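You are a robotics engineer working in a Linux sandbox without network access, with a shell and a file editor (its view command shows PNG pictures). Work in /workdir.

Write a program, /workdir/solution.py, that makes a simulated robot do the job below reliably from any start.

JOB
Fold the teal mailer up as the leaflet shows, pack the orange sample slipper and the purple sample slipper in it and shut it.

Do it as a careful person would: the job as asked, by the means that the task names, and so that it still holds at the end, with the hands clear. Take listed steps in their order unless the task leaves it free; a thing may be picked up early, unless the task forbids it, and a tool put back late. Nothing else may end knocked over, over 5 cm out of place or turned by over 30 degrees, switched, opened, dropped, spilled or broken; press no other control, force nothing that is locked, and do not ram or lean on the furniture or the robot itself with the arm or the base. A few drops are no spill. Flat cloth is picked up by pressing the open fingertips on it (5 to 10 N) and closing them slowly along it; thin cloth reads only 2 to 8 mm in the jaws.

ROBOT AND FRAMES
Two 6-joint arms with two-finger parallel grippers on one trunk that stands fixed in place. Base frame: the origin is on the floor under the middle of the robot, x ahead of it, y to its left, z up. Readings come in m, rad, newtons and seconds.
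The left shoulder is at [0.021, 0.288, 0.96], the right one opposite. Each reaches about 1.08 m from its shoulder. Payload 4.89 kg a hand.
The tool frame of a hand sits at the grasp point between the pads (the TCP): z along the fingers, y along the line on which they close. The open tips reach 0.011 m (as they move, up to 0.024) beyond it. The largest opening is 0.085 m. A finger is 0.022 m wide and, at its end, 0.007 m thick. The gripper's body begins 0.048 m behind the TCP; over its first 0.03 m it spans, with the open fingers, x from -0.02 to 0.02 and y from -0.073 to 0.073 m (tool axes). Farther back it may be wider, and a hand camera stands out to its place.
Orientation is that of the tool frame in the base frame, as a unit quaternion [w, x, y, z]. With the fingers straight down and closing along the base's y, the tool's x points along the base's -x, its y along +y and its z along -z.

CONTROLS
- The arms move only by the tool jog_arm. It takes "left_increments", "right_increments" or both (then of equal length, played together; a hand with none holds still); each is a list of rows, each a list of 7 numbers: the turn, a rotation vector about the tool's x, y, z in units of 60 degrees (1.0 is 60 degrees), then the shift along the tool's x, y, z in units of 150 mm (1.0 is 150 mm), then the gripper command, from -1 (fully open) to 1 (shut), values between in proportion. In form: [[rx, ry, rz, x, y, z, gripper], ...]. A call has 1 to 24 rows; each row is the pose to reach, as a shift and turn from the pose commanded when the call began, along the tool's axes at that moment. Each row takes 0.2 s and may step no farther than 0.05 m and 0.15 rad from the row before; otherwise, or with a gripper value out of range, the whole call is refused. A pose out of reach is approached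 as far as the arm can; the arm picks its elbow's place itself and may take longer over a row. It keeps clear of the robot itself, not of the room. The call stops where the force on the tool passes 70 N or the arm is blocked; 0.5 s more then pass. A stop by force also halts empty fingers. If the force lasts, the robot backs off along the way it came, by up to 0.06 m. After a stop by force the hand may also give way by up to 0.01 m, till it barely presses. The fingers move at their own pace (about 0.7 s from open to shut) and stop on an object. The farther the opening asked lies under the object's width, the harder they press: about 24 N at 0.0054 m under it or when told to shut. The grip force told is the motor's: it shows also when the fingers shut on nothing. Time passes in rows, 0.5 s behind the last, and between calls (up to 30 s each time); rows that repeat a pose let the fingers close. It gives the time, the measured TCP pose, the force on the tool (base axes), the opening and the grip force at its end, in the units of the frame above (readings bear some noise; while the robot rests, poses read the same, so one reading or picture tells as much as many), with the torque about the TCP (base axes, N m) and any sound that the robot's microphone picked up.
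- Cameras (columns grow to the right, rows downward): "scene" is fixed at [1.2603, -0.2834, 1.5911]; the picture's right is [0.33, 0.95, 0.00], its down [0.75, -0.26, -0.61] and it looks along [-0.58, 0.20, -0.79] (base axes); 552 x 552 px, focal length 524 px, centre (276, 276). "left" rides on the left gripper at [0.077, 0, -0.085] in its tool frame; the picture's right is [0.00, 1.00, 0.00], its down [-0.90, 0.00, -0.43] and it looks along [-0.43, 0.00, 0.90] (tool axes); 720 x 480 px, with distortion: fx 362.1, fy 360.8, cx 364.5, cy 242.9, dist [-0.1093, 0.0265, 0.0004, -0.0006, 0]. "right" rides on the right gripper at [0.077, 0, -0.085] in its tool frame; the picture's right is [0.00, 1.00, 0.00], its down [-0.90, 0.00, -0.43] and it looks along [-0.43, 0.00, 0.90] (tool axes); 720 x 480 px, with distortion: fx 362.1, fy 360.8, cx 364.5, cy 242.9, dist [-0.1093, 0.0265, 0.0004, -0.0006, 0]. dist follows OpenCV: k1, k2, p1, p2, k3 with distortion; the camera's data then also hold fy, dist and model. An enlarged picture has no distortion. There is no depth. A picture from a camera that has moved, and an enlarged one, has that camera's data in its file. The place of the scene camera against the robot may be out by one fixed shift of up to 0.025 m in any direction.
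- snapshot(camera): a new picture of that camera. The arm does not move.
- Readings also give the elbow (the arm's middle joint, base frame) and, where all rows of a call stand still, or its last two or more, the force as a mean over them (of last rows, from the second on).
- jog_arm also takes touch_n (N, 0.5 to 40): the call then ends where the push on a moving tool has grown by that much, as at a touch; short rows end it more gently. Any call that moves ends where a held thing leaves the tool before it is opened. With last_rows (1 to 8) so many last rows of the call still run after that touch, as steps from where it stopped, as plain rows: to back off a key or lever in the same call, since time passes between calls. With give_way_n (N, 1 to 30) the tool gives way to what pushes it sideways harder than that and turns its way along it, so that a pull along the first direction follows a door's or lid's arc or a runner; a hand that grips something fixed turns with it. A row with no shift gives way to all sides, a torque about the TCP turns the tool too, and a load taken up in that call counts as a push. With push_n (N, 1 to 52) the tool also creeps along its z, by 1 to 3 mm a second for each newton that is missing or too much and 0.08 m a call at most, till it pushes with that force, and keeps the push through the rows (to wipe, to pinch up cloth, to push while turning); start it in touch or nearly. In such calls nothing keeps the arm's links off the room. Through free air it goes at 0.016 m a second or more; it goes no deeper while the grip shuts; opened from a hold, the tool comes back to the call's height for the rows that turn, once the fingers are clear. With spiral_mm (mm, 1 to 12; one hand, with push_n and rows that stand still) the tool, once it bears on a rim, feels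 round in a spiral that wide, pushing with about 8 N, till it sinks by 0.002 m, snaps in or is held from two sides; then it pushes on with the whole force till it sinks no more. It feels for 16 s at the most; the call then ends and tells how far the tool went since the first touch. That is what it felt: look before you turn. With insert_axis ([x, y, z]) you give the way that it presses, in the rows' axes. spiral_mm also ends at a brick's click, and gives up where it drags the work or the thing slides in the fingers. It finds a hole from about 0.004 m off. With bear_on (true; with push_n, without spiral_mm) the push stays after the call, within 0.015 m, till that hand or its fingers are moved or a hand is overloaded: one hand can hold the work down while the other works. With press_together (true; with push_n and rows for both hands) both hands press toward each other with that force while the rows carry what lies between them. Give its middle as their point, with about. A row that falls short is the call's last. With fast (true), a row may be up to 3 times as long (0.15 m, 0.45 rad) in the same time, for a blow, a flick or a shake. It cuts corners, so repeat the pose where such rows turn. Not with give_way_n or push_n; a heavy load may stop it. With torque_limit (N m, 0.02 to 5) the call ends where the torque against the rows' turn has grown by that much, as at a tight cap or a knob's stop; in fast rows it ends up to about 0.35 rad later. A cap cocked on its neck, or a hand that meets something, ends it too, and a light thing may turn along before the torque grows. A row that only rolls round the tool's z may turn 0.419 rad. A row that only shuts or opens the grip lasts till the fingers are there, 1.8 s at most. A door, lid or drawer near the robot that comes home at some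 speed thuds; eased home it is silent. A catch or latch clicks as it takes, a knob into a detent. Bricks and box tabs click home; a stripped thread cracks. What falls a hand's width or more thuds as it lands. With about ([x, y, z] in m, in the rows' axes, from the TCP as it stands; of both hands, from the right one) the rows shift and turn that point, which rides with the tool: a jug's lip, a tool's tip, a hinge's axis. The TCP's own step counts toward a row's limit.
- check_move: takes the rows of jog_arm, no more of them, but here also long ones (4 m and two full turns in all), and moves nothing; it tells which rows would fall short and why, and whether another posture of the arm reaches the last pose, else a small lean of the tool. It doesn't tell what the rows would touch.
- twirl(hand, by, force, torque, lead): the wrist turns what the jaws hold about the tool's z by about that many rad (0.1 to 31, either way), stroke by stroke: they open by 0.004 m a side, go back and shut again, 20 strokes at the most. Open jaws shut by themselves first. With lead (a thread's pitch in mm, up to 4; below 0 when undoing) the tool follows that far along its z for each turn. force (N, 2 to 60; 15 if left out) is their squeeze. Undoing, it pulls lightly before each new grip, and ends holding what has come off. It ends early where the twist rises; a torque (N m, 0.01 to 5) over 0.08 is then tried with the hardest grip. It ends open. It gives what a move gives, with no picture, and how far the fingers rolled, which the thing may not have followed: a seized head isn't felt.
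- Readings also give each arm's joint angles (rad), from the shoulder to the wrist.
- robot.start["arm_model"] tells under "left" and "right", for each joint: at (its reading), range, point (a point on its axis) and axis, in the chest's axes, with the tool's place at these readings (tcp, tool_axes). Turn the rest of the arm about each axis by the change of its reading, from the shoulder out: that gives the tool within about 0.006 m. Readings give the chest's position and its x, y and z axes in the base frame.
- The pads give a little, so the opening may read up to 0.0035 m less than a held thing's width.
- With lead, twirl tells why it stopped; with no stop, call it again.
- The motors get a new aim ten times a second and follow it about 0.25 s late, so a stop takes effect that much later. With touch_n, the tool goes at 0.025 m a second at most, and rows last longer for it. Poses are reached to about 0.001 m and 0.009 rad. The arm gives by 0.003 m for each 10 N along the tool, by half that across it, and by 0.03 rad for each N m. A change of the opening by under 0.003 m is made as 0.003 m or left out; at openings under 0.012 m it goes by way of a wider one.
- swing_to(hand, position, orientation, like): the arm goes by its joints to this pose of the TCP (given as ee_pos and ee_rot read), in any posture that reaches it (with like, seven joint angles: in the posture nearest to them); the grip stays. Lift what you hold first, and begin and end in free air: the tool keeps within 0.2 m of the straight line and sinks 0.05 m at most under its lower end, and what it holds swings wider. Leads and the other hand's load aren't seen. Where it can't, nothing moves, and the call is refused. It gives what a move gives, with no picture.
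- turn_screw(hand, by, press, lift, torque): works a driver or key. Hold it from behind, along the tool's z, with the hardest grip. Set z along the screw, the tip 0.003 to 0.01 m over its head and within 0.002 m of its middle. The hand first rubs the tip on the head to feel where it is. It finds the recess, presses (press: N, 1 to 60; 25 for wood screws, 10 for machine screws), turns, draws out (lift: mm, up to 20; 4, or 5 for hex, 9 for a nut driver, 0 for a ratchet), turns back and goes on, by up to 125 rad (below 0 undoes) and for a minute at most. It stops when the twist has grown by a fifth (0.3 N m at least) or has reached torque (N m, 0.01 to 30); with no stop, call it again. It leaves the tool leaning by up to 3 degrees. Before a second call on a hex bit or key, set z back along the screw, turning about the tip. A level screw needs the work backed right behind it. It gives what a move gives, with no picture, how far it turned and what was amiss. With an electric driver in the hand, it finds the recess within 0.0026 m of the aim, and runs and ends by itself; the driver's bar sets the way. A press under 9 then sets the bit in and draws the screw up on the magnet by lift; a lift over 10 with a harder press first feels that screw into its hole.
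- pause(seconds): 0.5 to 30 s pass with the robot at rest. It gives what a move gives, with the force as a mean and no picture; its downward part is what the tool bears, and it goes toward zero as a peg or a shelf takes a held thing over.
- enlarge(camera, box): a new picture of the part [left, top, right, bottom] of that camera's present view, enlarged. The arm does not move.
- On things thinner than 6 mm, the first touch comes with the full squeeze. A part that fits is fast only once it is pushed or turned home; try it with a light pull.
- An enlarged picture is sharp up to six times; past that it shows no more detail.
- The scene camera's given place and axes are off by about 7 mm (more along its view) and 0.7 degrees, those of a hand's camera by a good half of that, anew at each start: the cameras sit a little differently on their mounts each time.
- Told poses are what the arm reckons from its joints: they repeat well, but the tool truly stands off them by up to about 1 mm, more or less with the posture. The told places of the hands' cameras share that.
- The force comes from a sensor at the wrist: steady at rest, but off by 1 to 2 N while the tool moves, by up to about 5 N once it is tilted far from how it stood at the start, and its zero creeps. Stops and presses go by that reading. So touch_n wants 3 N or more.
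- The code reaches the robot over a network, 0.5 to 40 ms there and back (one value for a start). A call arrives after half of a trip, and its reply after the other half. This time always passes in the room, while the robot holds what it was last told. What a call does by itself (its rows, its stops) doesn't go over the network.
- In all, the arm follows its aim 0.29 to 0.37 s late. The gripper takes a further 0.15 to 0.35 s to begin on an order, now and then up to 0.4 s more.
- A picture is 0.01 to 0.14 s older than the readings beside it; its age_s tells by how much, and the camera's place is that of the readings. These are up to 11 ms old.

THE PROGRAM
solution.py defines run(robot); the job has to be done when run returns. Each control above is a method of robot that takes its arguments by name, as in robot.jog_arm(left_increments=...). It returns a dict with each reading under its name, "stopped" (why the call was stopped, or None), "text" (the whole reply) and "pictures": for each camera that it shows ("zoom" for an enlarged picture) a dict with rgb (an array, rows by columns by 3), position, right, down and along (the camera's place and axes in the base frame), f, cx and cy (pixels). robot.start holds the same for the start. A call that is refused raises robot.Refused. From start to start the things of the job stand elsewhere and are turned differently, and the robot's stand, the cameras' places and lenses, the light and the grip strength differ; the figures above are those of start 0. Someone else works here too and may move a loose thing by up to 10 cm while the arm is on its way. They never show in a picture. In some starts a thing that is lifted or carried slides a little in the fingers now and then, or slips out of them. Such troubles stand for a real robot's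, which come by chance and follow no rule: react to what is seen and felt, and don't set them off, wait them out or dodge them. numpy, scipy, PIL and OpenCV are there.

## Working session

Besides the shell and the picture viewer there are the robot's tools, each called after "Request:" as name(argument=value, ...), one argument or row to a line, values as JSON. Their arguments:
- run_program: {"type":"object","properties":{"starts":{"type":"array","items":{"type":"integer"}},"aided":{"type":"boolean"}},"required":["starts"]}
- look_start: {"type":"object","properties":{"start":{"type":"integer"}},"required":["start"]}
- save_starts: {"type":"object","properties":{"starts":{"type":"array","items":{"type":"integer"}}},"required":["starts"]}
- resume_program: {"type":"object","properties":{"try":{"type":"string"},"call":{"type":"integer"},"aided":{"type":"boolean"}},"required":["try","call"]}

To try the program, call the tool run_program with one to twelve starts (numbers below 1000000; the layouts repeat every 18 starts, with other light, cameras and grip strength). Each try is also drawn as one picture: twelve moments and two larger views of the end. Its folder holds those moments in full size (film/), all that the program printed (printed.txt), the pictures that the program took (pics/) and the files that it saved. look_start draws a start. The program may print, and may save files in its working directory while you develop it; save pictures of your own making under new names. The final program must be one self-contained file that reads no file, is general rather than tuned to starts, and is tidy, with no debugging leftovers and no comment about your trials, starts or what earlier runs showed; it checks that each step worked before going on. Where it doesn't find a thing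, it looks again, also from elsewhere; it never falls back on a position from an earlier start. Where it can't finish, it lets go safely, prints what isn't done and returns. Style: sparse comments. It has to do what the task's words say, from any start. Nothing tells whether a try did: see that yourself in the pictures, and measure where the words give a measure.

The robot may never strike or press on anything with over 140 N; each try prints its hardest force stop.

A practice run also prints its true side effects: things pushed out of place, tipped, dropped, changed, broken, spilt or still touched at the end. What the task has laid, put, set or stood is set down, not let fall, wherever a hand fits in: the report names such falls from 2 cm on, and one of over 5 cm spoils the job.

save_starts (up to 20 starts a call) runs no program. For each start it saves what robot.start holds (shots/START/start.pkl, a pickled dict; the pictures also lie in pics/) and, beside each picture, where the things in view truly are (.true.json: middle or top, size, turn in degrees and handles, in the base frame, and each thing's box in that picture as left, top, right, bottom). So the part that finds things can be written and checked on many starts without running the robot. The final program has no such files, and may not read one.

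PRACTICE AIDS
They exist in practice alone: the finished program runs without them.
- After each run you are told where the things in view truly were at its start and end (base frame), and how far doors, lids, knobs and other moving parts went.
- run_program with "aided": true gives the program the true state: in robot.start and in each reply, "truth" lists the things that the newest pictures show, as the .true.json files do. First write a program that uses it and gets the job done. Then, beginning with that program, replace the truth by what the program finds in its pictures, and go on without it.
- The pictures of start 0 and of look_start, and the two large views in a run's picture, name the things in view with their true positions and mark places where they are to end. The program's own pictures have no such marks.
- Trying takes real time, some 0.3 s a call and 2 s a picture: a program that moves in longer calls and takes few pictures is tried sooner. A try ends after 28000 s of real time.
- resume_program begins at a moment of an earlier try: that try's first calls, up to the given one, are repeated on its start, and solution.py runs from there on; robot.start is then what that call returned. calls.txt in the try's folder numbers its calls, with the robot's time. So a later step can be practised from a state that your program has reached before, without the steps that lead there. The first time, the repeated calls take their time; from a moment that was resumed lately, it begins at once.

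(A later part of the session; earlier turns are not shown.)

```bash
cd /workdir && cat dev/aided.py dev/devtools.py dev/dry2.py dev/data.py dev/v2.py dev/v3.py dev/ed.py dev/d.sh dev/l.sh dev/t4.py
```

```text
import sys,os,pickle,copy,traceback; sys.path.insert(0,'/workdir/dev')
from devtools import *
from j_job import *
CORN=pickle.load(open('/workdir/dev/corners.pkl','rb'))
def start_no(): return int(os.path.basename(os.getcwd()).split('start')[1].split('_')[0])
def state(W): return copy.deepcopy(W.__dict__)
class Recorded(Logged):
    """keeps pictures, readings and truth as a dataset"""
    def __init__(s,robot):
        super().__init__(robot); s.shots=[]; s.looks=[]; s.lastpos={}; s.note(robot.start)
    def note(s,r):
        super().note(r)
        for n,t in s.fresh.items():
            if 'slipper' in n or n in('teal mailer','mailer leaflet'):
                c=np.r_[np.array(t['centre'])*1000,t['yaw']]
                if n in s.lastpos and length((c-s.lastpos[n])[:3])>8: log('   MOVED',n,s.lastpos[n],'->',c,'tilt',t['tilt'])
                s.lastpos[n]=c
    def call(s,name,**k):
        r=super().call(name,**k)
        if name in('snapshot','enlarge'):
            p=dict(next(iter(r['pictures'].values()))); p['rgb']=cv2.imencode('.webp',p['rgb'],[cv2.IMWRITE_WEBP_QUALITY,101])[1].tobytes()
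            s.shots.append({'n':s.n,'name':name,'camera':k['camera'],'picture':p,'reading':{a:b for a,b in s.reading.items() if a not in('pictures','text','truth','arm_model')},'truth':s.fresh})
        return r
    def mark(s,kind,before):
        s.looks.append({'kind':kind,'shots':s.shots,'before':before,'after':state(s.world)}); s.shots=[]
    def dump(s):
        st=dict(s.robot.start); name=os.path.basename(os.getcwd())
        pickle.dump({'start':st,'looks':s.looks},open(f'/workdir/data/{name}.pkl','wb'))
class Aided(Recorded,Job):
    def absorb(s):
        s.fresh={}
        for shot in s.shots: s.fresh.update(shot['truth'])
        s.truth(False); log('STATE',' '.join(f'{c}={s.world.folds[v]:.0f}' for k,(v,c) in NAMES.items() if abs(s.world.folds[v])>1.5).replace('=',':'),
            'unseen:',[c for k,(v,c) in NAMES.items() if 'teal mailer '+k not in s.fresh])
    def survey(s):
        s.truth(False); s.world.corner=CORN[start_no()%18].copy(); s.world.corner[2,3]=739.5
        s.overview(); s.absorb(); s.round_trip(); s.absorb(); s.mark('survey',None)
    def look(s):
        before=state(s.world); s.views(); s.absorb(); s.mark('look',before)
    def step(s,what,done,action,tries=3):
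        def logged():
            log('STEP',what,'at call',s.n)
            try: action()
            except Exception as e: log('TROUBLE',what,repr(e)); raise
        super().step(what,done,logged,tries)
def run(robot,cls=Aided):
    b=cls(robot)
    try: b.work(); log('DONE'); print('done')
    except Exception as e: log('FAILED',traceback.format_exc()); print('failed',repr(e))
    finally: b.dump()
import sys,inspect; sys.path.insert(0,'/workdir/src')
from a_geometry import *
np.set_printoptions(precision=1,suppress=True,linewidth=200)
LOG=None
def log(*a):
    global LOG
    LOG=LOG or open('log.txt','a'); print(*a,file=LOG); LOG.flush()
NAMES={'front wall':('front','F'),'back wall':('back','B'),'lid':('lid','Lid'),'tuck flap':('tuck','Tk')}
for s in ('left','right'):
    for k,v,c in (('front ear','front ear','fe'),('back ear','back ear','be'),('outer wall','wall','O'),('wall top','strip','T'),('inner wall','inner','I'),('lid wing','wing','W')): NAMES[f'{s} {k}']=(f'{s} {v}',s[0]+c)
def true_box(T):
    A=[];C=[]
    for n,p in (('',(0,0)),(' front wall',(0,-67.6)),(' back wall',(0,67.6)),(' left outer wall',(-100.5,0)),(' right outer wall',(100.5,0))):
        t=T.get('teal mailer'+n)
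        if t: A.append(p); C.append(np.array(t['pivot' if n else 'centre'][:2])*1000)
    if not A: return None
    A=np.array(A,float);C=np.array(C); a=A-A.mean(0); c=C-C.mean(0)
    y=T['teal mailer']['yaw'] if 'teal mailer' in T else None
    if len(A)>1:
        y2=np.degrees(np.arctan2((a[:,0]*c[:,1]-a[:,1]*c[:,0]).sum(),(a*c).sum())); y=y2 if y is None else y+np.clip(wrap(y2-y),-0.4,0.4)*(len(A)>2)
    if y is None: return None
    return placed(*(C.mean(0)-turn(UP,y)[:2,:2]@A.mean(0)),739.5,y)
def true_leaflet(t):
    return placed(*(np.array(t['centre'][:2])*1000-96.5*heading(t['yaw']+90)[:2]),739.5,t['yaw'])
def true_slipper(t):
    return placed(*(np.array(t['centre'][:2])*1000),t['centre'][2]*1000-21.5,t['yaw']+90)
class Logged:
    n=0; fresh={}; seen=None
    def note(s,r):
        if s.seen is None: s.seen={}
        s.fresh={t['name']:t for t in r.get('truth',[])}; s.seen.update(s.fresh)
    def angles(s):
        o=' '.join(f"{c}={s.fresh['teal mailer '+k]['now']:.0f}" for k,(v,c) in NAMES.items() if 'teal mailer '+k in s.fresh and abs(s.fresh['teal mailer '+k]['now'])>1.5)
        m=s.fresh.get('teal mailer')
        if m:
            c=apply(np.linalg.inv(s.world.box),np.array(m['centre'])*1000); dy=wrap(m['yaw']-yaw_of(s.world.box))
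            if length(c[:2])>1.2 or abs(dy)>0.9 or m['tilt']: o+=f" | BOX {c} {dy:.1f} tilt {m['tilt']}"
        return o
    def call(s,name,**k):
        r=super().call(name,**k); s.n+=1; s.note(r)
        who=[f.function for f in inspect.stack(0)[1:8] if f.function not in ('play','go','shift','call','run','<module>','attempt','_run_code','_run_module_as_main')][:2]
        o=f"#{s.n} {'<'.join(who)} "
        if name=='jog_arm':
            Bi=np.linalg.inv(s.world.box)
            for h in HANDS:
                f=Bi[:3,:3]@s.force(h)
                if h+'_increments' in k: o+=f"{h[0].upper()}{apply(Bi,s.measured(h)[:3])} f{f} w{s.width(h):.0f} "
                elif length(f)>4: o+=f"({h[0]} f{f.round()}) "
            extra=[l for l in r['text'].split('\n') if not any(l.startswith(p) for p in ("stopped in","stops so far","t:",'left_','right_','chest','left joints allow','right joints allow'))]
            log(o+s.angles(),('STOP '+r['stopped'][:90]) if r['stopped'] else '',*extra)
        else: log(o+name,k.get('camera',''),s.angles())
        return r
    def truth(s,snap=True):
        if snap: s.call('snapshot',camera='scene')
        W=s.world; B=true_box(s.fresh)
        if B is not None: W.box=B
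        for k,(v,c) in NAMES.items():
            if 'teal mailer '+k in s.seen: W.folds[v]=s.seen['teal mailer '+k]['now']
        if 'mailer leaflet' in s.seen: W.leaflet=true_leaflet(s.seen['mailer leaflet'])
        for c in ('orange','purple'):
            if c+' sample slipper' in s.seen: W.slippers[c]=true_slipper(s.seen[c+' sample slipper'])
        log('truth',W.box[:2,3],round(yaw_of(W.box),1))
    def zoom(s,p,half,c='scene'):
        pic=s.robot.start['pictures'].get(c) or s.call('snapshot',camera=c)['pictures'][c]
        d=apply(s.world.box,p)/1000-pic['position']; z=d@pic['along']
        u=pic['cx']+pic['f']*(d@pic['right'])/z; v=pic['cy']+pic['f']*(d@pic['down'])/z; e=half/1000*pic['f']/z
        H,W=pic['rgb'].shape[:2]; u=np.clip(u,e,W-e); v=np.clip(v,e,H-e)
        s.call('enlarge',camera=c,box=[int(u-e),int(v-e),int(u+e),int(v+e)])
# kinematic dry run of the whole job: dry2.py [layouts]
from dry import *
from j_job import *
import time,traceback
CORN=pickle.load(open('/workdir/dev/corners.pkl','rb'))
class Dry(Job):
    def who(s): return '<'.join([f.function for f in inspect.stack(0)[2:12] if f.function not in ('play','go','shift','nudge','<lambda>','step','work','<module>','withdraw_both','look','route')][:2])
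    def play(s,paths,step=40,degrees=7.5,rest=0,loose=False):
        rows=s.rows(paths,step,degrees); s.calls+=-(-len(next(iter(rows.values())))//24); s.t+=0.2*(len(next(iter(rows.values())))+rest)+0.5
        for h,r in rows.items():
            spare,roll,b=s.arms[h].solve(r); c,rad=b[...,:3],b[...,3]
            m={'spare':spare.min()-5,'roll':173-np.abs(roll).max(),'room':(s.world.room_distance(c)-rad).min()-12,'arms':gap_between(b,s.arms[OTHER[h]].solve(s.aim[OTHER[h]])[2])-4}
            w=s.who()
            if 'slipper' not in w: m['slipper']=(s.world.slipper_distance(c)-rad).min()+3
            for k,v in m.items():
                if v<0: s.notes[f'{w} {h[0]} {k}']=min(round(v),s.notes.get(f'{w} {h[0]} {k}',0))
            s.aim[h]=r[-1]
    def measured(s,h): return s.aim[h].copy() if hasattr(s,'aim') else super().measured(h)
    def width(s,h): return s.aim[h][6] if hasattr(s,'aim') else 85
    def press(s,h,p,force): s.travel(h,moved(p,UP*8)); s.go(h,p)
    def bite(s,h,touch,normal,force): s.travel(h,moved(touch,normal*7+UP*9)); s.go(h,touch); s.f=force+1; s.n=normal@s.world.box[:3,:3]; return None
    def felt(s,h,zero): return s.n*s.f*1.2+UP*s.f*0.6 if zero is None else UP*30
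    def best_hold(s,*a):
        p,r=super().best_hold(*a)
        if r<3: s.notes['HOLD '+s.who()]=round(r)
        return p,r
    def view(s,*a): s.pics+=1
    def look(s,*a): s.views()
    def confirm(s,*a): pass
    def come_free(s): traceback.print_exc(limit=-4); raise SystemError
    def survey(s):
        T=truths(s.i); W=s.world; W.box=true_box(T); W.leaflet=true_leaflet(T['mailer leaflet']); W.corner=CORN[s.i].copy(); W.corner[2,3]=739.5
        W.slippers={c:true_slipper(T[c+' sample slipper']) for c in SLIPPERS}; s.B0=W.box
        s.overview(); s.round_trip()
    def carry(s,h,grip,stops): s.moves.append(f'C{h[0]}>{stops[-1][0,3]:.0f},{stops[-1][1,3]:.0f},{yaw_of(stops[-1]):.0f}'); super().carry(h,grip,stops)
    def move_slipper(s,name,h,grip,goal):
        s.moves.append(f'{name[0]}{h[0]}({grip[0]:.0f},{length(grip[3:5]):.0f})>{goal[0,3]:.0f},{goal[1,3]:.0f}'); super().move_slipper(name,h,grip,goal)
if __name__=='__main__':
  for i in [int(a) for a in sys.argv[1:]] or range(18):
    R=FakeRobot(i); R.Refused=KeyError; b=Dry(R); b.i=i; b.calls=b.t=b.pics=0; b.notes={}; b.moves=[]; t=time.time()
    try: b.work()
    except SystemError: pass
    except Trouble: traceback.print_exc(limit=-4)
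    f=lambda B: f'({B[0,3]:.0f},{B[1,3]:.0f},{yaw_of(B):.0f})'
    print(i,f(b.B0),*[f(getattr(b,k)) for k in ('first_place',) if hasattr(b,k)],*b.moves,f'calls {b.calls} pics {b.pics} t {b.t:.0f} cpu {time.time()-t:.0f}',b.notes,flush=True)
import sys,glob,pickle; sys.path.insert(0,'/workdir/dev')
from devtools import *
def load(name):
    return pickle.load(open(sorted(glob.glob(f'/workdir/data/{name}.pkl'))[-1],'rb'))
def picture(shot):
    p=dict(shot['picture']); p['rgb']=cv2.imdecode(np.frombuffer(p['rgb'],np.uint8),1); return p
def sheet(ims,cols,w,h=None):
    h=h or w*2//3; out=[]
    for im in ims:
        k=min(w/im.shape[1],h/im.shape[0]); im=cv2.resize(im,None,fx=k,fy=k,interpolation=cv2.INTER_AREA)[:h,:w]
        o=np.zeros((h,w,3),np.uint8); o[:im.shape[0],:im.shape[1]]=im; out.append(o)
    out+=[out[0]*0]*(-len(out)%cols)
    cv2.imwrite('/workdir/pics/t.png',np.vstack([np.hstack(out[k:k+cols]) for k in range(0,len(out),cols)])[:,:,::-1])
from j_job import *
class Replay(Job):
    def __init__(s,D):
        class R: start=D['start']; Refused=KeyError
        super().__init__(R); s.D=D
    def call(s,name,**k):
        s.reading=s.shot['reading']; p=picture(s.shot); s.rgb=p['rgb']; return {'pictures':{s.shot['camera']:p}}
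    def views_of(s,i):
        out=[]
        for s.shot in s.D['looks'][i]['shots']: out.append(s.view(s.shot['camera'])); out[-1].rgb=s.rgb
        return out
if __name__=='__main__':
    D=load(sys.argv[1]); print([len(l['shots']) for l in D['looks']])
    sheet([picture(s)['rgb'] for i in sys.argv[2:] for s in D['looks'][int(i)]['shots']],3,520)
from data import *
import time
SH={v:c for k,(v,c) in NAMES.items()}
def err(f,A):
    d=np.linalg.inv(A['box'])@f.box
    return f"{d[:3,3]} {yaw_of(d):.1f} sup {f.support:.2f}/{f.seen.sum()} "+' '.join(f"{SH[k]}:{f.folds[k]:.0f}/{A['folds'][k]:.0f}" for k in SH if abs(f.folds[k]-A['folds'][k])>2.5)
def draw(f,v,k=2):
    im=cv2.resize(v.rgb,None,fx=k,fy=k,interpolation=cv2.INTER_CUBIC); panel,P,m,off,st=f.measure(v,f.frames(),3); px=(v.project(P)+.5)*k
    for p,o,s in zip(px,off,st): cv2.circle(im,tuple(p.astype(int)),2,(255,0,0) if s<.35 else (255,255,0) if abs(o)<1 else (255,0,255) if o>0 else (0,0,255),-1)
    if not len(px): return im
    a,b=(px.min(0)-30).astype(int).clip(0),(px.max(0)+30).astype(int); return im[a[1]:b[1],a[0]:b[0]]
def calibrated(name,say=True):
    b=Replay(load(name)); V=b.views_of(0); A=b.D['looks'][0]['after']; t=time.time()
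    box,sc=find_blank(V[:3],740.); b.world.leaflet=A['leaflet']; b.world.corner=A['corner']; V=[v.without([leaflet_face(A['leaflet'])]) for v in V]
    f=MailerFit(V,box,b.world.folds); cams=list(b.cameras.values())
    f.refine((30,20,12,8,5,3,3),1e-3,30,cams)
    if say: print(name,'free',err(f,A))
    f.box[2,3]=740; f.refine((5,3,3),1e-3,1e-3,cams)
    if say: print('fixed',err(f,A),*[np.r_[c.seat[:3],np.degrees(c.seat[3:])] for c in cams],f'{time.time()-t:.1f}s')
    return b,f
if __name__=='__main__':
  for name in sys.argv[1:]:
    b,f=calibrated(name)
    for i,l in enumerate(b.D['looks'][1:],1):
        V=[v.without([leaflet_face(b.world.leaflet)]) for v in b.views_of(i)]
        f=MailerFit(V,frame(UP*.5)@l['before']['box'],l['before']['folds']).refine(); print(i,err(f,l['after']))
from v2 import *
rg=np.random.default_rng(0)
for name in sys.argv[2:]:
    b,f=calibrated(name,False); L=b.D['looks']; up=frame(UP*.5)
    for i,l in enumerate(L):
        V=[v.without([leaflet_face(b.world.leaflet)]) for v in b.views_of(i)]; t=time.time()
        if sys.argv[1]=='s':
            o=''
            for c in SLIPPERS:
                T0=l['after']['slippers'][c]; s=SlipperFit(V,c,T0[:3,3]); P=[np.r_[p[:2],T0[2,3]] for p in s.patches(740) if b.world.support(p)>-30 and length(p[:2])<1300]; T=s.best(P)
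                o+=f' {c} shown {int(s.shown(T0))} n{len(P)}'
                if T is not None: d=np.linalg.inv(T0)@T; o+=f' {d[:2,3]} {yaw_of(d):.0f} iou {s.overlap(T):.2f}'
            print(i,o,f'{time.time()-t:.1f}s')
        elif 0<i<len(L)-1:
            if sys.argv[1]=='f': G=[(up@L[i+1]['before']['box'],L[i+1]['before']['folds']),(up@L[i-1]['after']['box'],L[i-1]['after']['folds'])]
            else: G=[(up@l['before']['box']@placed(*100*heading(rg.uniform(0,360)),rg.uniform(-30,30)),l['before']['folds'])]
            f=track_mailer(V,G); print(i,f.sound,err(f,l['after']),f'{time.time()-t:.1f}s')
def sub(p,a,b):
    import glob
    p=glob.glob('/workdir/src/'+p+'_*.py')[0] if len(p)==1 else '/workdir/'+p
    s=open(p).read(); assert a in s,(p,a); open(p,'w').write(s.replace(a,b))
def swap(p,a,z,b):
    import glob
    p=glob.glob('/workdir/src/'+p+'_*.py')[0] if len(p)==1 else '/workdir/'+p
    s=open(p).read(); i=s.index(a); j=s.index(z,i+1) if z else len(s); open(p,'w').write(s[:i]+b+s[j:])
#!/bin/bash
# dry runs on two processors
cd /workdir/dev; export OMP_NUM_THREADS=1 OPENBLAS_NUM_THREADS=1
echo ${@:-$(seq 0 17)} | tr ' ' '\n' | xargs -P2 -I{} sh -c 'python3 dry2.py {} > /tmp/dry{}.txt 2>&1'
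for i in ${@:-$(seq 0 17)}; do grep -v '\^\^\|~~\|^    \|^Traceback' /tmp/dry$i.txt | sed 's/File "\/workdir\/[a-z]*\///' | cut -c1-420; done
#!/bin/bash
# l.sh RUN START [from call] [to call] [exclude regex]: a run's log; angles are shown only where they changed
python3 - "$@" <<'P'
import sys,glob,re
a=sys.argv[1:]+['']*5
f=sorted(glob.glob(f'/workdir/runs/{int(a[0]):03d}_start{a[1]}')+glob.glob(f'/workdir/runs/{int(a[0]):03d}_start{a[1]}_*'))[-1]+'/log.txt'
lo,hi=int(a[2] or 0),int(a[3] or 9999); ex=a[4] or 'travel<|view<|^truth'
last={}; box=''; n=0
for l in open(f):
    l=re.sub(r' +',' ',l.rstrip()).replace('[ ','[').replace('. ',' ').replace('.]',']').replace(' ]',']').replace('<_run_code','').replace('<logged','').replace('<<lambda>','')
    m=re.match(r'#(\d+)',l)
    if m: n=int(m.group(1))
    if not lo<=n<=hi or re.search(ex,l) and 'STOP' not in l and 'reach' not in l or re.match(r' (File|~|\^)',l): continue
    def sub(m):
        k,v=m.group(1),int(m.group(2))
        if k in last and abs(last[k]-v)<2: return ''
        last[k]=v; return m.group(0)
    l=re.sub(r' (F|B|Lid|Tk|[lr](?:fe|be|O|T|I|W))=(-?\d+)',sub,l)
    l=re.sub(r'^(#\d+ \w+)<\w+',r'\1',l)
    m=re.search(r' \| BOX.*?tilt \S+',l)
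    if m:
        if m.group(0)==box: l=l.replace(box,'')
        box=m.group(0)
    print(l[:400].replace(' tilt 0',''))
P
import pickle,json,glob,sys; sys.path.insert(0,'/workdir/dev')
from devtools import *
from vis0 import ortho
def truths(i):
    T={}
    for f in glob.glob(f'/workdir/shots/{i}/pics/*.true.json'):
        d=json.load(open(f)); d=d if isinstance(d,list) else d.get('things',d)
        for t in d: T[t['name']]=t
    return T
def start(i): return pickle.load(open(f'/workdir/shots/{i}/start.pkl','rb'))
if __name__=='__main__':
    ims=[]
    for i in (6,7,9,12,17,3):
        s=start(i); L=true_leaflet(truths(i)['mailer leaflet']); p={k:(np.array(v) if isinstance(v,(list,tuple)) else v) for k,v in s['pictures']['scene'].items()}
        im=np.ascontiguousarray(ortho(p,L,(-600,500),(-700,400),0,0.45)[:,:,::-1])
        for v in range(-600,500,100):
            cv2.line(im,(int((v+600)*.45),0),(int((v+600)*.45),999),(0,255,255) if v else (0,0,255),1); cv2.line(im,(0,int((400-v)*.45)),(999,int((400-v)*.45)),(0,255,255) if v else (0,0,255),1)
        ims.append(im[:495,:495])
    cv2.imwrite('/workdir/pics/t.png',np.vstack([np.hstack(ims[:3]),np.hstack(ims[3:])]))
```

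```bash
cd /workdir && ls runs | tail -8; ls runs/049_start7 runs/049_start7/film; grep -n "STEP\|STATE\|TROUBLE\|MOVED" runs/049_start7/log.txt | cut -c1-170
```

```text
046_start4
047_start4
048_start4
049_start1
049_start15
049_start4
049_start7
050_start1
runs/049_start7:
calls.txt
film
film.png
log.txt
pics
printed.txt
solution.py

runs/049_start7/film:
00_0s.png
01_29s.png
02_66s.png
03_90s.png
04_130s.png
05_169s.png
06_247s.png
07_307s.png
08_429s.png
09_532s.png
10_695s.png
11_761s.png
7:STATE  unseen: ['F', 'B', 'Lid', 'Tk', 'lfe', 'lbe', 'lO', 'lT', 'lI', 'lW', 'rfe', 'rbe', 'rO', 'rT', 'rI', 'rW']
22:STATE  unseen: ['rfe']
23:STEP moving the orange slipper aside at call 17
28:   MOVED orange sample slipper [ 407.   50.  762. -177.] -> [ 406.   50.  782. -177.] tilt 2
30:   MOVED orange sample slipper [ 406.   50.  782. -177.] -> [329.  61. 842. -39.] tilt 3
32:   MOVED orange sample slipper [329.  61. 842. -39.] -> [328.  68. 782.  -6.] tilt 2
34:   MOVED orange sample slipper [328.  68. 782.  -6.] -> [328.  68. 772.  -6.] tilt 2
36:   MOVED orange sample slipper [328.  68. 772.  -6.] -> [328.  68. 762.  -6.] tilt 2
45:STATE  unseen: ['F', 'rfe', 'rO', 'rT', 'rI']
46:STEP sliding the blank at call 32
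51:   MOVED teal mailer [805.   7. 742.  46.] -> [760. -41. 742.  46.] tilt 0
60:STATE  unseen: ['F', 'rfe', 'rO', 'rT', 'rI']
61:STEP folding the front wall at call 43
105:STATE F:94 lfe:-43 rfe:-43 unseen: ['rfe', 'rO', 'rT', 'rI']
106:STEP turning the blank at call 85
109:   MOVED teal mailer [757. -41. 742.  46.] -> [617. -57. 742. -40.] tilt 0
111:   MOVED teal mailer [617. -57. 742. -40.] -> [ 519.  -69.  742. -100.] tilt 0
122:STATE F:90 lfe:-43 rfe:-43 unseen: ['B', 'Lid', 'Tk', 'lW', 'rW']
123:STEP lifting the back wall at call 97
156:STATE F:90 B:30 lfe:-43 rfe:-43 unseen: ['B', 'Lid', 'Tk', 'lW']
157:STEP folding the back wall at call 128
181:STATE F:83 B:93 lfe:-43 lbe:-37 rfe:-43 rbe:-37 unseen: ['B', 'lbe', 'lT', 'lI']
182:STEP folding the left ears at call 150
200:STATE F:85 B:80 lfe:88 lbe:88 rfe:-43 rbe:-37 unseen: ['B', 'lO', 'lT', 'lI']
201:STEP folding the right ears at call 166
220:STATE F:85 B:79 lfe:88 lbe:88 rfe:90 rbe:87 unseen: ['B', 'lO', 'lT', 'lI']
221:STEP standing the walls upright at call 183
225:   MOVED teal mailer [522. -69. 742. -99.] -> [ 511.  -68.  741. -102.] tilt 0
233:STATE F:86 B:92 lfe:88 lbe:88 rfe:90 rbe:87 unseen: ['B', 'lO', 'lT', 'lI']
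234:STEP standing the walls upright at call 192
238:   MOVED teal mailer [ 514.  -69.  742. -101.] -> [ 504.  -68.  741. -105.] tilt 0
246:STATE F:87 B:92 lfe:88 lbe:88 rfe:90 rbe:87 unseen: ['B', 'lO', 'lT', 'lI']
247:STEP folding the left side at call 201
298:STATE F:88 B:88 lfe:90 lbe:90 lO:90 lT:85 lI:94 lW:4 rfe:90 rbe:87 unseen: ['B', 'rO', 'rT', 'rI']
299:STEP folding the right side at call 250
349:STATE F:89 B:89 lfe:90 lbe:90 lO:90 lT:85 lI:94 lW:4 rfe:90 rbe:90 rO:90 rT:88 rI:92 unseen: ['F', 'B', 'lbe', 'rbe']
350:STEP packing the purple slipper at call 298
353:   MOVED purple sample slipper [1013.  -65.  761.  -48.] -> [1021.  -64.  761.  -63.] tilt 2
355:   MOVED purple sample slipper [1021.  -64.  761.  -63.] -> [1021.  -64.  778.  -63.] tilt 3
357:   MOVED purple sample slipper [1021.  -64.  778.  -63.] -> [ 813. -109.  796.   59.] tilt 6
359:   MOVED purple sample slipper [ 813. -109.  796.   59.] -> [ 791. -114.  779.   70.] tilt 3
361:   MOVED purple sample slipper [ 791. -114.  779.   70.] -> [ 790. -114.  768.   70.] tilt 3
372:STATE F:89 B:89 lfe:90 lbe:90 lO:90 lT:85 lI:94 lW:4 rfe:90 rbe:90 rO:90 rT:88 rI:92 unseen: ['F', 'B', 'lbe', 'rbe']
373:STEP packing the purple slipper at call 313
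376:   MOVED purple sample slipper [ 790. -115.  760.   70.] -> [ 798. -115.  762.   75.] tilt 2
378:   MOVED purple sample slipper [ 798. -115.  762.   75.] -> [ 798. -115.  782.   75.] tilt 2
380:   MOVED purple sample slipper [ 798. -115.  782.   75.] -> [ 556.  -59. 1041.  154.] tilt 4
382:   MOVED purple sample slipper [ 556.  -59. 1041.  154.] -> [535. -56. 851. 170.] tilt 1
384:   MOVED purple sample slipper [535. -56. 851. 170.] -> [535. -56. 776. 170.] tilt 1
386:   MOVED purple sample slipper [535. -56. 776. 170.] -> [535. -56. 766. 170.] tilt 1
395:STATE F:89 B:89 lfe:90 lbe:90 lO:90 lT:85 lI:94 lW:4 rfe:90 rbe:90 rO:90 rT:88 rI:92 unseen: ['F', 'B', 'lbe', 'rbe']
396:STEP packing the orange slipper at call 327
400:   MOVED orange sample slipper [326.  62. 763.  -9.] -> [326.  62. 784.  -9.] tilt 2
402:   MOVED orange sample slipper [326.  62. 784.  -9.] -> [467. -78. 853. -18.] tilt 2
404:   MOVED orange sample slipper [467. -78. 853. -18.] -> [468. -78. 777. -18.] tilt 2
406:   MOVED orange sample slipper [468. -78. 777. -18.] -> [468. -78. 767. -18.] tilt 2
415:STATE F:89 B:89 lfe:90 lbe:90 lO:90 lT:85 lI:94 lW:4 rfe:90 rbe:90 rO:90 rT:88 rI:92 unseen: ['F', 'B', 'lbe', 'rbe']
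416:STEP folding the left wing at call 340
433:STATE F:90 B:89 lfe:90 lbe:90 lO:90 lT:85 lI:94 lW:91 rfe:90 rbe:90 rO:90 rT:88 rI:92 unseen: ['F', 'B', 'lbe', 'rbe']
434:STEP folding the right wing at call 355
451:STATE F:90 B:89 lfe:90 lbe:90 lO:90 lT:85 lI:94 lW:91 rfe:90 rbe:90 rO:90 rT:88 rI:92 rW:91 unseen: ['F', 'B', 'lbe', 'rbe']
452:STEP shutting the lid at call 370
486:STATE F:89 B:91 Lid:91 Tk:88 lfe:90 lbe:90 lO:90 lT:85 lI:94 lW:91 rfe:90 rbe:90 rO:90 rT:88 rI:92 rW:91 unseen: ['F', 'B', 'Tk', 'lbe']
```

```bash
cd /workdir/dev && python3 data.py 049_start7 0
```

```text
[10, 3, 3, 3, 3, 3, 3, 3, 3, 3, 3, 3, 3, 3, 3, 3, 3, 3, 3]
```

View /workdir/pics/t.png

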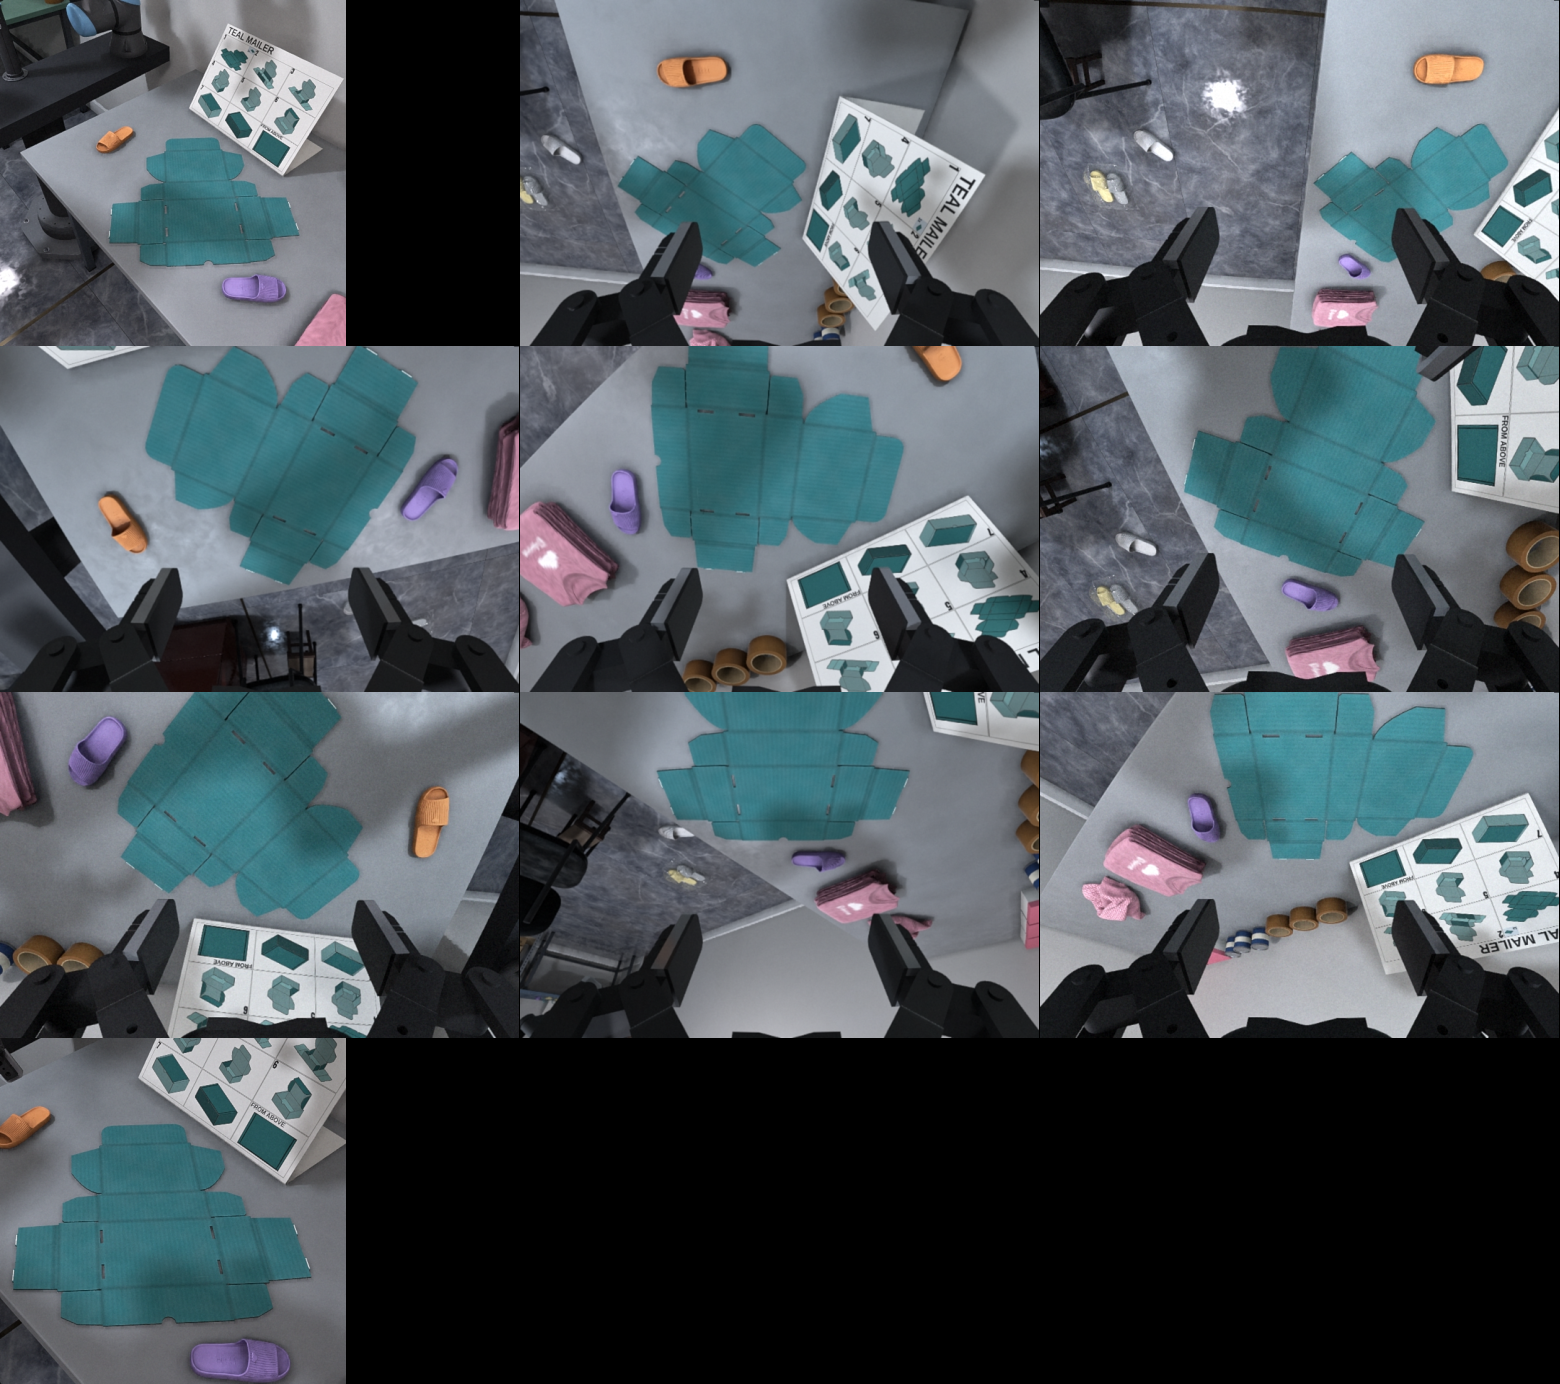

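View /workdir/runs/049_start7/film.png

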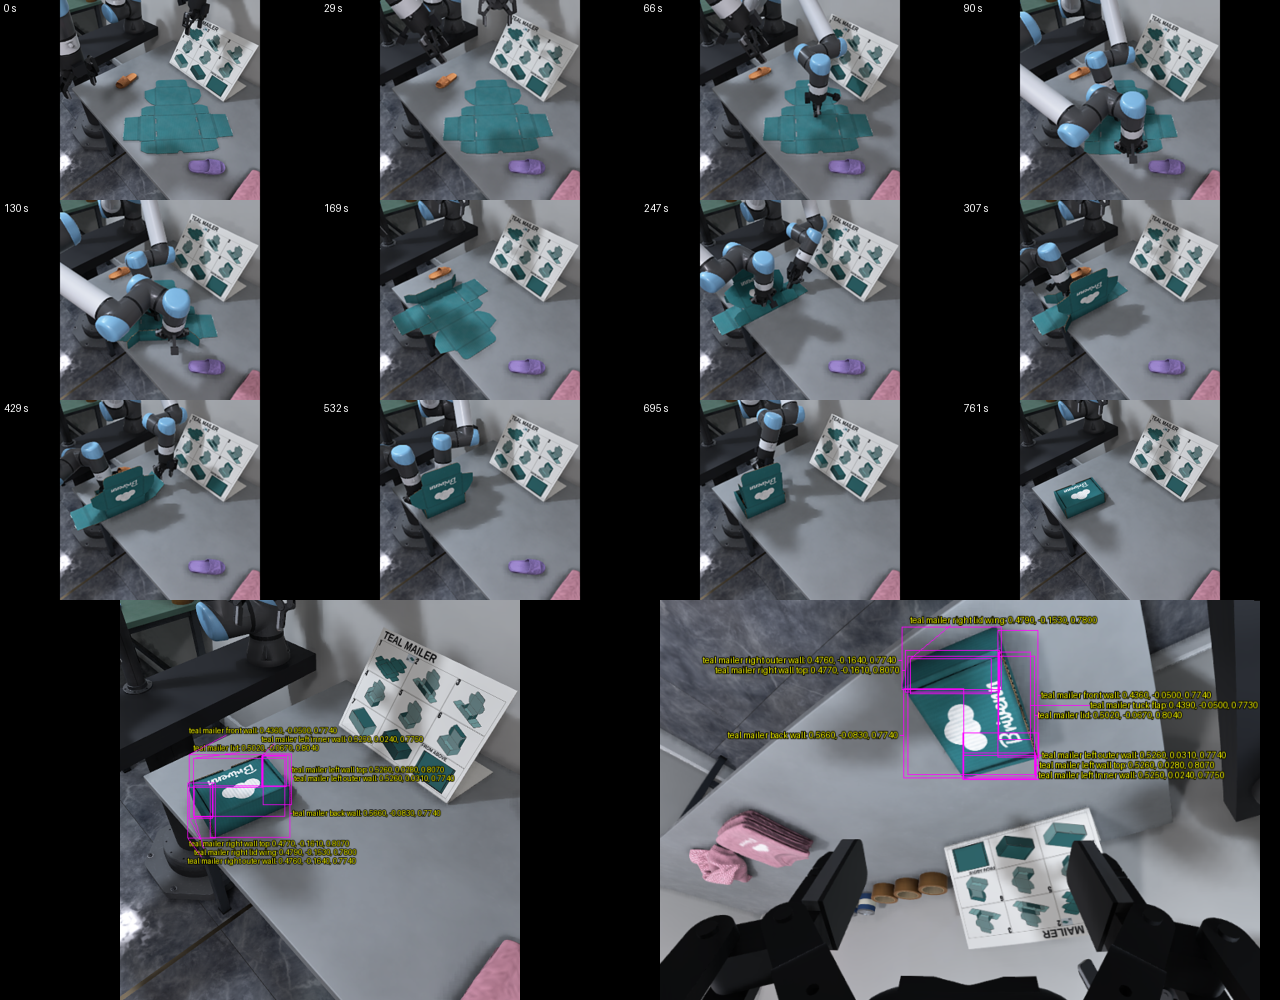

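```bash
cd /workdir && for s in 1 4 7 15; do echo == $s; grep "press<drag\|bite<" runs/049_start$s/log.txt | cut -c1-90 | awk '/press/||c++%6==1' | head -8; done; dev/l.sh 49 7 85 97 'view<|^truth'; dev/l.sh 49 7 297 340 'view<|^truth|withdraw|MOVED|STATE'
```

```text
== 1
#67 bite<lift_edge (l f[ 0. -1. 44.]) R[  25.1 -147.1    0.3] f[-0.1 -0.1  1.6] w0  
== 4
#40 bite<lift_edge (l f[-0. -0. 43.]) R[  24.9 -146.3   -2.2] f[ 0.2 -0.4 -0.7] w0  
#90 bite<lift_edge (l f[-2. -2. 35.]) R[130.2 262.3  -2.6] f[ 0.7 -0.1 -0.4] w0 F=90 lfe=-
#204 bite<lift_edge L[-253.2  -12.8   -0. ] f[-0.4 -0.2  4.7] w0 (r f[ 1.  0. 29.]) F=87 B
#252 bite<lift_edge (l f[ 0. -1. 28.]) R[248.9 -12.   -1.9] f[ 0.7 -0.  -0.8] w0 F=88 B=90
== 7
#50 bite<lift_edge (l f[-1.  1. 42.]) R[  25.2 -147.3    0.2] f[-0.3 -2.1  2.9] w0  
#56 bite<lift_edge (l f[-2.  2. 43.]) R[  25.4 -143.5    0.4] f[  3.4 -15.7   0.7] w0  
#207 bite<lift_edge L[-252.9  -12.6   -0.4] f[-1.4 -0.2  4.3] w0 (r f[ 3. -1. 31.]) F=87 B
#256 bite<lift_edge (l f[-3. -2. 31.]) R[253.  -12.2  -2. ] f[ 0.4 -0.6  0.6] w0 F=88 B=88
== 15
#50 bite<lift_edge (l f[-2.  2. 43.]) R[  26.4 -147.3   -0.5] f[ 0.1 -1.5  3. ] w0  
#56 bite<lift_edge (l f[-2.  3. 44.]) R[  26.  -143.2   -0.4] f[ -0.5 -12.    2.8] w0  
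#108 bite<lift_edge (l f[ 1. -1. 33.]) R[127.8 255.1  -1.5] f[ 1.1  1.8 -0.2] w0 F=90 lfe=
#203 bite<lift_edge L[-247.   -12.4   -0.1] f[-6.3 -1.8  2.4] w0 (r f[ 3. -0. 30.]) F=87 B
STATE F:94 lfe:-43 rfe:-43 unseen: ['rfe', 'rO', 'rT', 'rI']
STEP turning the blank at call 85
#86 travel R[0.8 -63.7 35.4] f[-0.3 0.4 0.3] w45 F=94 lfe=-43 rfe=-43
#87 carry R[0.6 -67.2 35.5] f[-0.2 0.6 0.1] w3 F=90
 MOVED teal mailer [757 -41 742 46] -> [617 -57 742 -40]
#88 carry R[-177 84.2 35] f[0.3 -0.3 0] w3 | BOX [-109.4 89.9 2.5] -85.9
 MOVED teal mailer [617 -57 742 -40] -> [519 -69 742 -100]
#89 carry R[-224.1 207.1 35.3] f[-0.1 -1.1 0.1] w3 | BOX [-186.2 152 2.5] -145.9
#90 carry R[-0.3 -67.3 36] f[0.5 0.1 0.2] w40
#91 carry R[-0.2 -67.4 85.3] f[0.1 -0.5 -0.3] w40
#92 travel L[-146.9 -99.3 371.2] f[-2.5 -1.4 -1.2] w85
#93 travel R[157.6 -71.7 358.6] f[-0.1 -0.3 -0.6] w82
#94 travel R[164.7 -71.7 370.8] f[-0.6 -0.8 -0.3] w85
STATE F:90 lfe:-43 rfe:-43 unseen: ['B', 'Lid', 'Tk', 'lW', 'rW']
STEP lifting the back wall at call 97
STEP packing the purple slipper at call 298
#299 travel R[-110.9 474.1 44.5] f[0.2 -1.2 -0.2] w82 F=89 lfe=90 lbe=90 lO=90 lT=85 lI=94 lW=4
#300 move_slipper R[-118.7 485.9 6.3] f[0.4 -0.6 -0.1] w82
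#301 move_slipper R[-118.8 485.3 9.3] f[0.7 -1.2 1.9] w35
#302 move_slipper R[-118.6 484.9 27] f[0.5 -1 -0.9] w35
#303 travel R[-30.3 333.1 45.6] f[-0.3 -0.1 0.9] w35 B=89 rbe=90 rT=88
#304 travel R[-24.1 313.7 27.3] f[0.1 -0.2 1.8] w35 rI=92
#305 move_slipper R[-24.5 313.1 17.1] f[-0.1 0.2 1.6] w35
#306 move_slipper R[-24.3 313.2 9.5] f[0.9 -1.1 7.7] w35 rO=90
#307 move_slipper R[-23.5 313.2 7.1] f[-0.2 -0.2 1.9] w59
#308 move_slipper R[-21.6 328.6 48.9] f[0.2 -0.7 1.1] w59
STEP packing the purple slipper at call 313
#314 travel L[-42.5 257.9 57.8] f[-1.8 -0.6 0.3] w63
#315 move_slipper L[-28.6 262.2 21.4] f[-3.4 -1.7 2.6] w63
#316 move_slipper L[-28.5 262.1 22] f[-1.9 -1.9 -0.5] w34
#317 move_slipper L[-28.6 261.8 40.9] f[-2.1 -2 -0.6] w34
#318 travel L[14.2 42.7 300.4] f[-0.2 -0.3 -0.8] w33
#319 travel L[17.9 31.5 110.5] f[0.9 -0.3 -1.5] w33 rfe=90
#320 move_slipper L[17.5 31.1 35.4] f[-0.8 0.5 -1.4] w33
#321 move_slipper L[17.4 31 25.5] f[0.5 -0.3 -1.1] w33
#322 move_slipper L[17.2 31.5 25.5] f[0 -0.2 -0.6] w58
#323 move_slipper L[23.3 15.8 66.9] f[-0.2 0.5 -2] w58
STEP packing the orange slipper at call 327
#328 travel L[-122.1 -208.9 58.2] f[-1.5 -0.3 1.1] w63
#329 move_slipper L[-116.7 -207.7 18.6] f[-2.3 0.6 1.8] w64
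#330 move_slipper L[-116.5 -207.6 18.7] f[-1.4 -0.3 0.1] w34
#331 move_slipper L[-116.5 -207.8 39.2] f[-1.3 -0.9 0.1] w34
#332 travel L[-16.3 -30 107.8] f[-1.5 -0.8 0.2] w34
#333 move_slipper L[-16.5 -29.6 32.4] f[-1.1 -1.1 0.1] w34
#334 move_slipper L[-16.5 -29.4 22.4] f[-2.1 -0.6 1] w34
#335 move_slipper L[-16.9 -29.7 22] f[-1 -1.8 0.4] w58
#336 move_slipper L[-22.6 -29.5 66.7] f[-0.8 -0.7 0.6] w58
STEP folding the left wing at call 340
```

```bash
cd /workdir && dev/l.sh 49 7 228 250;  dev/l.sh 49 7 370 410; tail -12 runs/049_start4/log.txt | cut -c1-400; cat dev/dry.py
```

```text
#228 roll_side L[-78.6 -0.5 61.3] f[-3.4 -2.2 3.1] w58 (r f[-1 2 14]) F=87 B=84 lfe=90 lbe=90 lO=90 lT=72 lI=14 lW=4 rfe=90 rbe=87
#229 roll_side L[-83 0.1 14.9] f[1.2 -1.5 1.4] w44 (r f[-0 2 14]) lT=94 lI=54
#230 roll_side L[-87.5 -0.4 13.2] f[-1.6 -1 -0.2] w30 (r f[-1 2 14]) B=86 lT=98 lI=61
#231 roll_side L[-90.2 -0.4 14.1] f[-6 -1.9 0.7] w23 (r f[1 2 15]) lT=85 lI=80
#232 roll_side L[-93.1 -0.2 15.2] f[-3.9 -1.8 0.2] w16 (r f[3 0 15]) lT=72 lI=101
#233 roll_side L[-94 -0.1 15.6] f[0.9 -2.9 4.1] w14 (r f[2 1 14]) lI=104
#234 roll_side L[-96.1 -0.2 15.5] f[3.5 -1.5 1.5] w12 (r f[1 -0 14]) lT=69 lI=111
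#235 roll_side L[-97 -0.5 14.8] f[-4.2 -2 2.8] w9 (r f[1 -0 15]) lT=78 lI=102
#236 roll_side L[-96.5 -0.2 14.8] f[1.9 0.2 3.1] w10 (r f[0 -1 15]) lI=104
#237 roll_side L[-97.1 -0.3 14.6] f[-1.6 -0.1 4.7] w9 (r f[1 -1 15]) lT=80 lI=100 heard: click, click
#238 roll_side L[-96.6 -0.2 14] f[-0.1 -0.3 0.1] w14 (r f[1 -1 15]) B=88
#239 roll_side L[-96.6 -0.4 14.2] f[-0.1 -0.2 0.1] w17 (r f[1 -1 15])
#240 roll_side L[-96.7 -0.4 14.2] f[-0.3 0.2 -0.1] w30 (r f[1 -1 15])
#241 nudge L[-96.3 -0.5 68.9] f[-0.7 -0.8 -0.7] w30 (r f[1 -1 15])
#242 fold_side L[-97 -0.5 80.1] f[-0.5 -0.1 -0.7] w0 (r f[1 -1 15])
#243 fold_side L[-96.6 -0.7 67.8] f[-0.1 -5.8 17.7] w0 (r f[1 0 14]) lT=85 lI=94
#244 fold_side L[-97.8 -0.4 79.4] f[-0.3 0 -0.2] w0 (r f[1 -1 15])
#245 let_go R[20 3.8 14.6] f[0.5 -0.9 -1.4] w0
STATE F:88 B:88 lfe:90 lbe:90 lO:90 lT:85 lI:94 lW:4 rfe:90 rbe:87 unseen: ['B', 'rO', 'rT', 'rI']
STEP folding the right side at call 250
STATE F:90 B:89 lfe:90 lbe:90 lO:90 lT:85 lI:94 lW:91 rfe:90 rbe:90 rO:90 rT:88 rI:92 rW:91 unseen: ['F', 'B', 'lbe', 'rbe']
STEP shutting the lid at call 370
#372 back_up R[-0.2 74.2 34.5] f[-0.1 0.7 3.1] w0 B=89 lbe=90 lO=90 lT=85 lI=94 lW=91 rbe=90 rO=90 rT=88 rI=92 rW=91
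#374 fold_tuck L[-0.4 -31 180.7] f[-0.1 -0.5 2.9] w0 B=91 Lid=18 Tk=86
#375 fold_tuck L[-0.4 -49.3 134.5] f[-1.9 -1.8 4.2] w0 F=90 Lid=36 Tk=109
#376 fold_tuck L[-0.6 1.2 268.4] f[-1.4 -0.2 0.2] w0 Lid=15 Tk=56
#378 shut_lid L[-0.6 25.5 228.8] f[0 -0.9 -1.1] w43
#379 shut_lid L[-0.8 7.7 215.2] f[-0.6 0.3 -0.6] w43 Lid=18
#380 shut_lid L[-0.5 -8.1 197.7] f[0.2 0.1 -1.1] w43 Lid=25 Tk=66
#381 shut_lid L[-0.3 -18.4 178] f[0.8 -0.6 0.3] w43 Lid=31 Tk=78
#382 shut_lid L[-0.4 -28.7 150.9] f[-0.5 -1.3 1.6] w43 Lid=40 Tk=92
#383 shut_lid L[-0.6 -32.9 125.1] f[0.6 -3.2 1.9] w43 Lid=51 Tk=103 | BOX [-0.5 1.9 1.5] 0.3
#384 shut_lid L[-0.7 -34.3 108.9] f[0.3 -3.5 0.7] w44 Lid=58 Tk=108
#385 shut_lid L[-0.6 -36.1 98.6] f[-0.3 -3.3 0.1] w43 Lid=62
#386 shut_lid L[-0.5 -38.6 92.3] f[-2.2 -3 2.4] w43 (r f[0 3 3]) Lid=66 lfe=90 rfe=90
#387 shut_lid L[-0.6 -40.8 86.4] f[-0.4 -2.5 1.5] w43 Lid=70 Tk=106
#388 shut_lid L[-0.6 -54.4 85.2] f[-0.7 0.7 -1.2] w61 Tk=102
#389 shut_lid L[-0.1 -64.6 86.1] f[-0.4 0.6 0.7] w76 Lid=73
#390 shut_lid L[-0 -69.9 82.3] f[-1.3 -0.4 2.7] w80 Lid=80 Tk=98 | BOX [0.5 -1.9 1.5] 0.3
#391 shut_lid L[-0.5 -71.2 68.6] f[-0.8 -0.1 3] w80 Lid=88 Tk=91
#392 nudge L[-0.2 -69.6 62.9] f[-1 1.9 8.2] w82 Lid=91 Tk=89
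#393 nudge L[-0.3 -71.3 88.8] f[-1 -0.7 -0.5] w0
#394 shut_lid L[-0.7 -55.1 98.3] f[-0.4 -0.9 0.1] w0
#395 shut_lid L[-0.6 -54.8 63.5] f[-1.4 -1.6 7.1] w0
#396 nudge L[-0.5 -55.4 120.7] f[-1.4 -0.5 -0.6] w0
#397 nudge R[-0 88.6 44.9] f[0 -0.1 2.5] w0
STATE F:89 B:91 Lid:91 Tk:88 lfe:90 lbe:90 lO:90 lT:85 lI:94 lW:91 rfe:90 rbe:90 rO:90 rT:88 rI:92 rW:91 unseen: ['F', 'B', 'Tk', 'lbe']
DONE
    self.shift(h, UP * 4 - 25 * tool_axes(self.aim[h])[:, 2], step=10, loose=True)
    ~~~~~~~~~~^^^^^^^^^^^^^^^^^^^^^^^^^^^^^^^^^^^^^^^^^^^^^^^^^^^^^^^^^^^^^^^^^^^^
  File "/workdir/src/b_motion.py", line 131, in shift
    self.go(h, moved(self.aim[h], by, width), **options)
    ~~~~~~~^^^^^^^^^^^^^^^^^^^^^^^^^^^^^^^^^^^^^^^^^^^^^
  File "/workdir/src/b_motion.py", line 128, in go
    self.play({h: np.vstack(path)}, **options)
    ~~~~~~~~~^^^^^^^^^^^^^^^^^^^^^^^^^^^^^^^^^
  File "/workdir/src/b_motion.py", line 120, in play
    raise Trouble(f"a move was stopped ({reply['stopped'] or 'out of reach'})")
a_geometry.Trouble: a move was stopped (out of reach)

from t4 import *
class FakeRobot:
    def __init__(s,i): s.start=start(i)
def explain(s,h,p,skip=()):
    spare,roll,b=s.arms[h].solve(p); c,r=b[...,:3],b[...,3]; th=s.arms[OTHER[h]].solve(s.aim[OTHER[h]])[2][0]
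    room=s.world.room_distance(c)-r; things=s.world.things_distance(c,None,skip)-r
    arms=(cdist(c.reshape(-1,3),th[:,:3])-th[:,3]).min(1).reshape(r.shape)-r
    return f'spare {spare.min():.0f} roll {np.abs(roll).max():.0f} room {room.min():.0f}@{room.min(0).argmin()} things {things.min():.0f}@{things.min(0).argmin()} arms {arms.min():.0f}'
```

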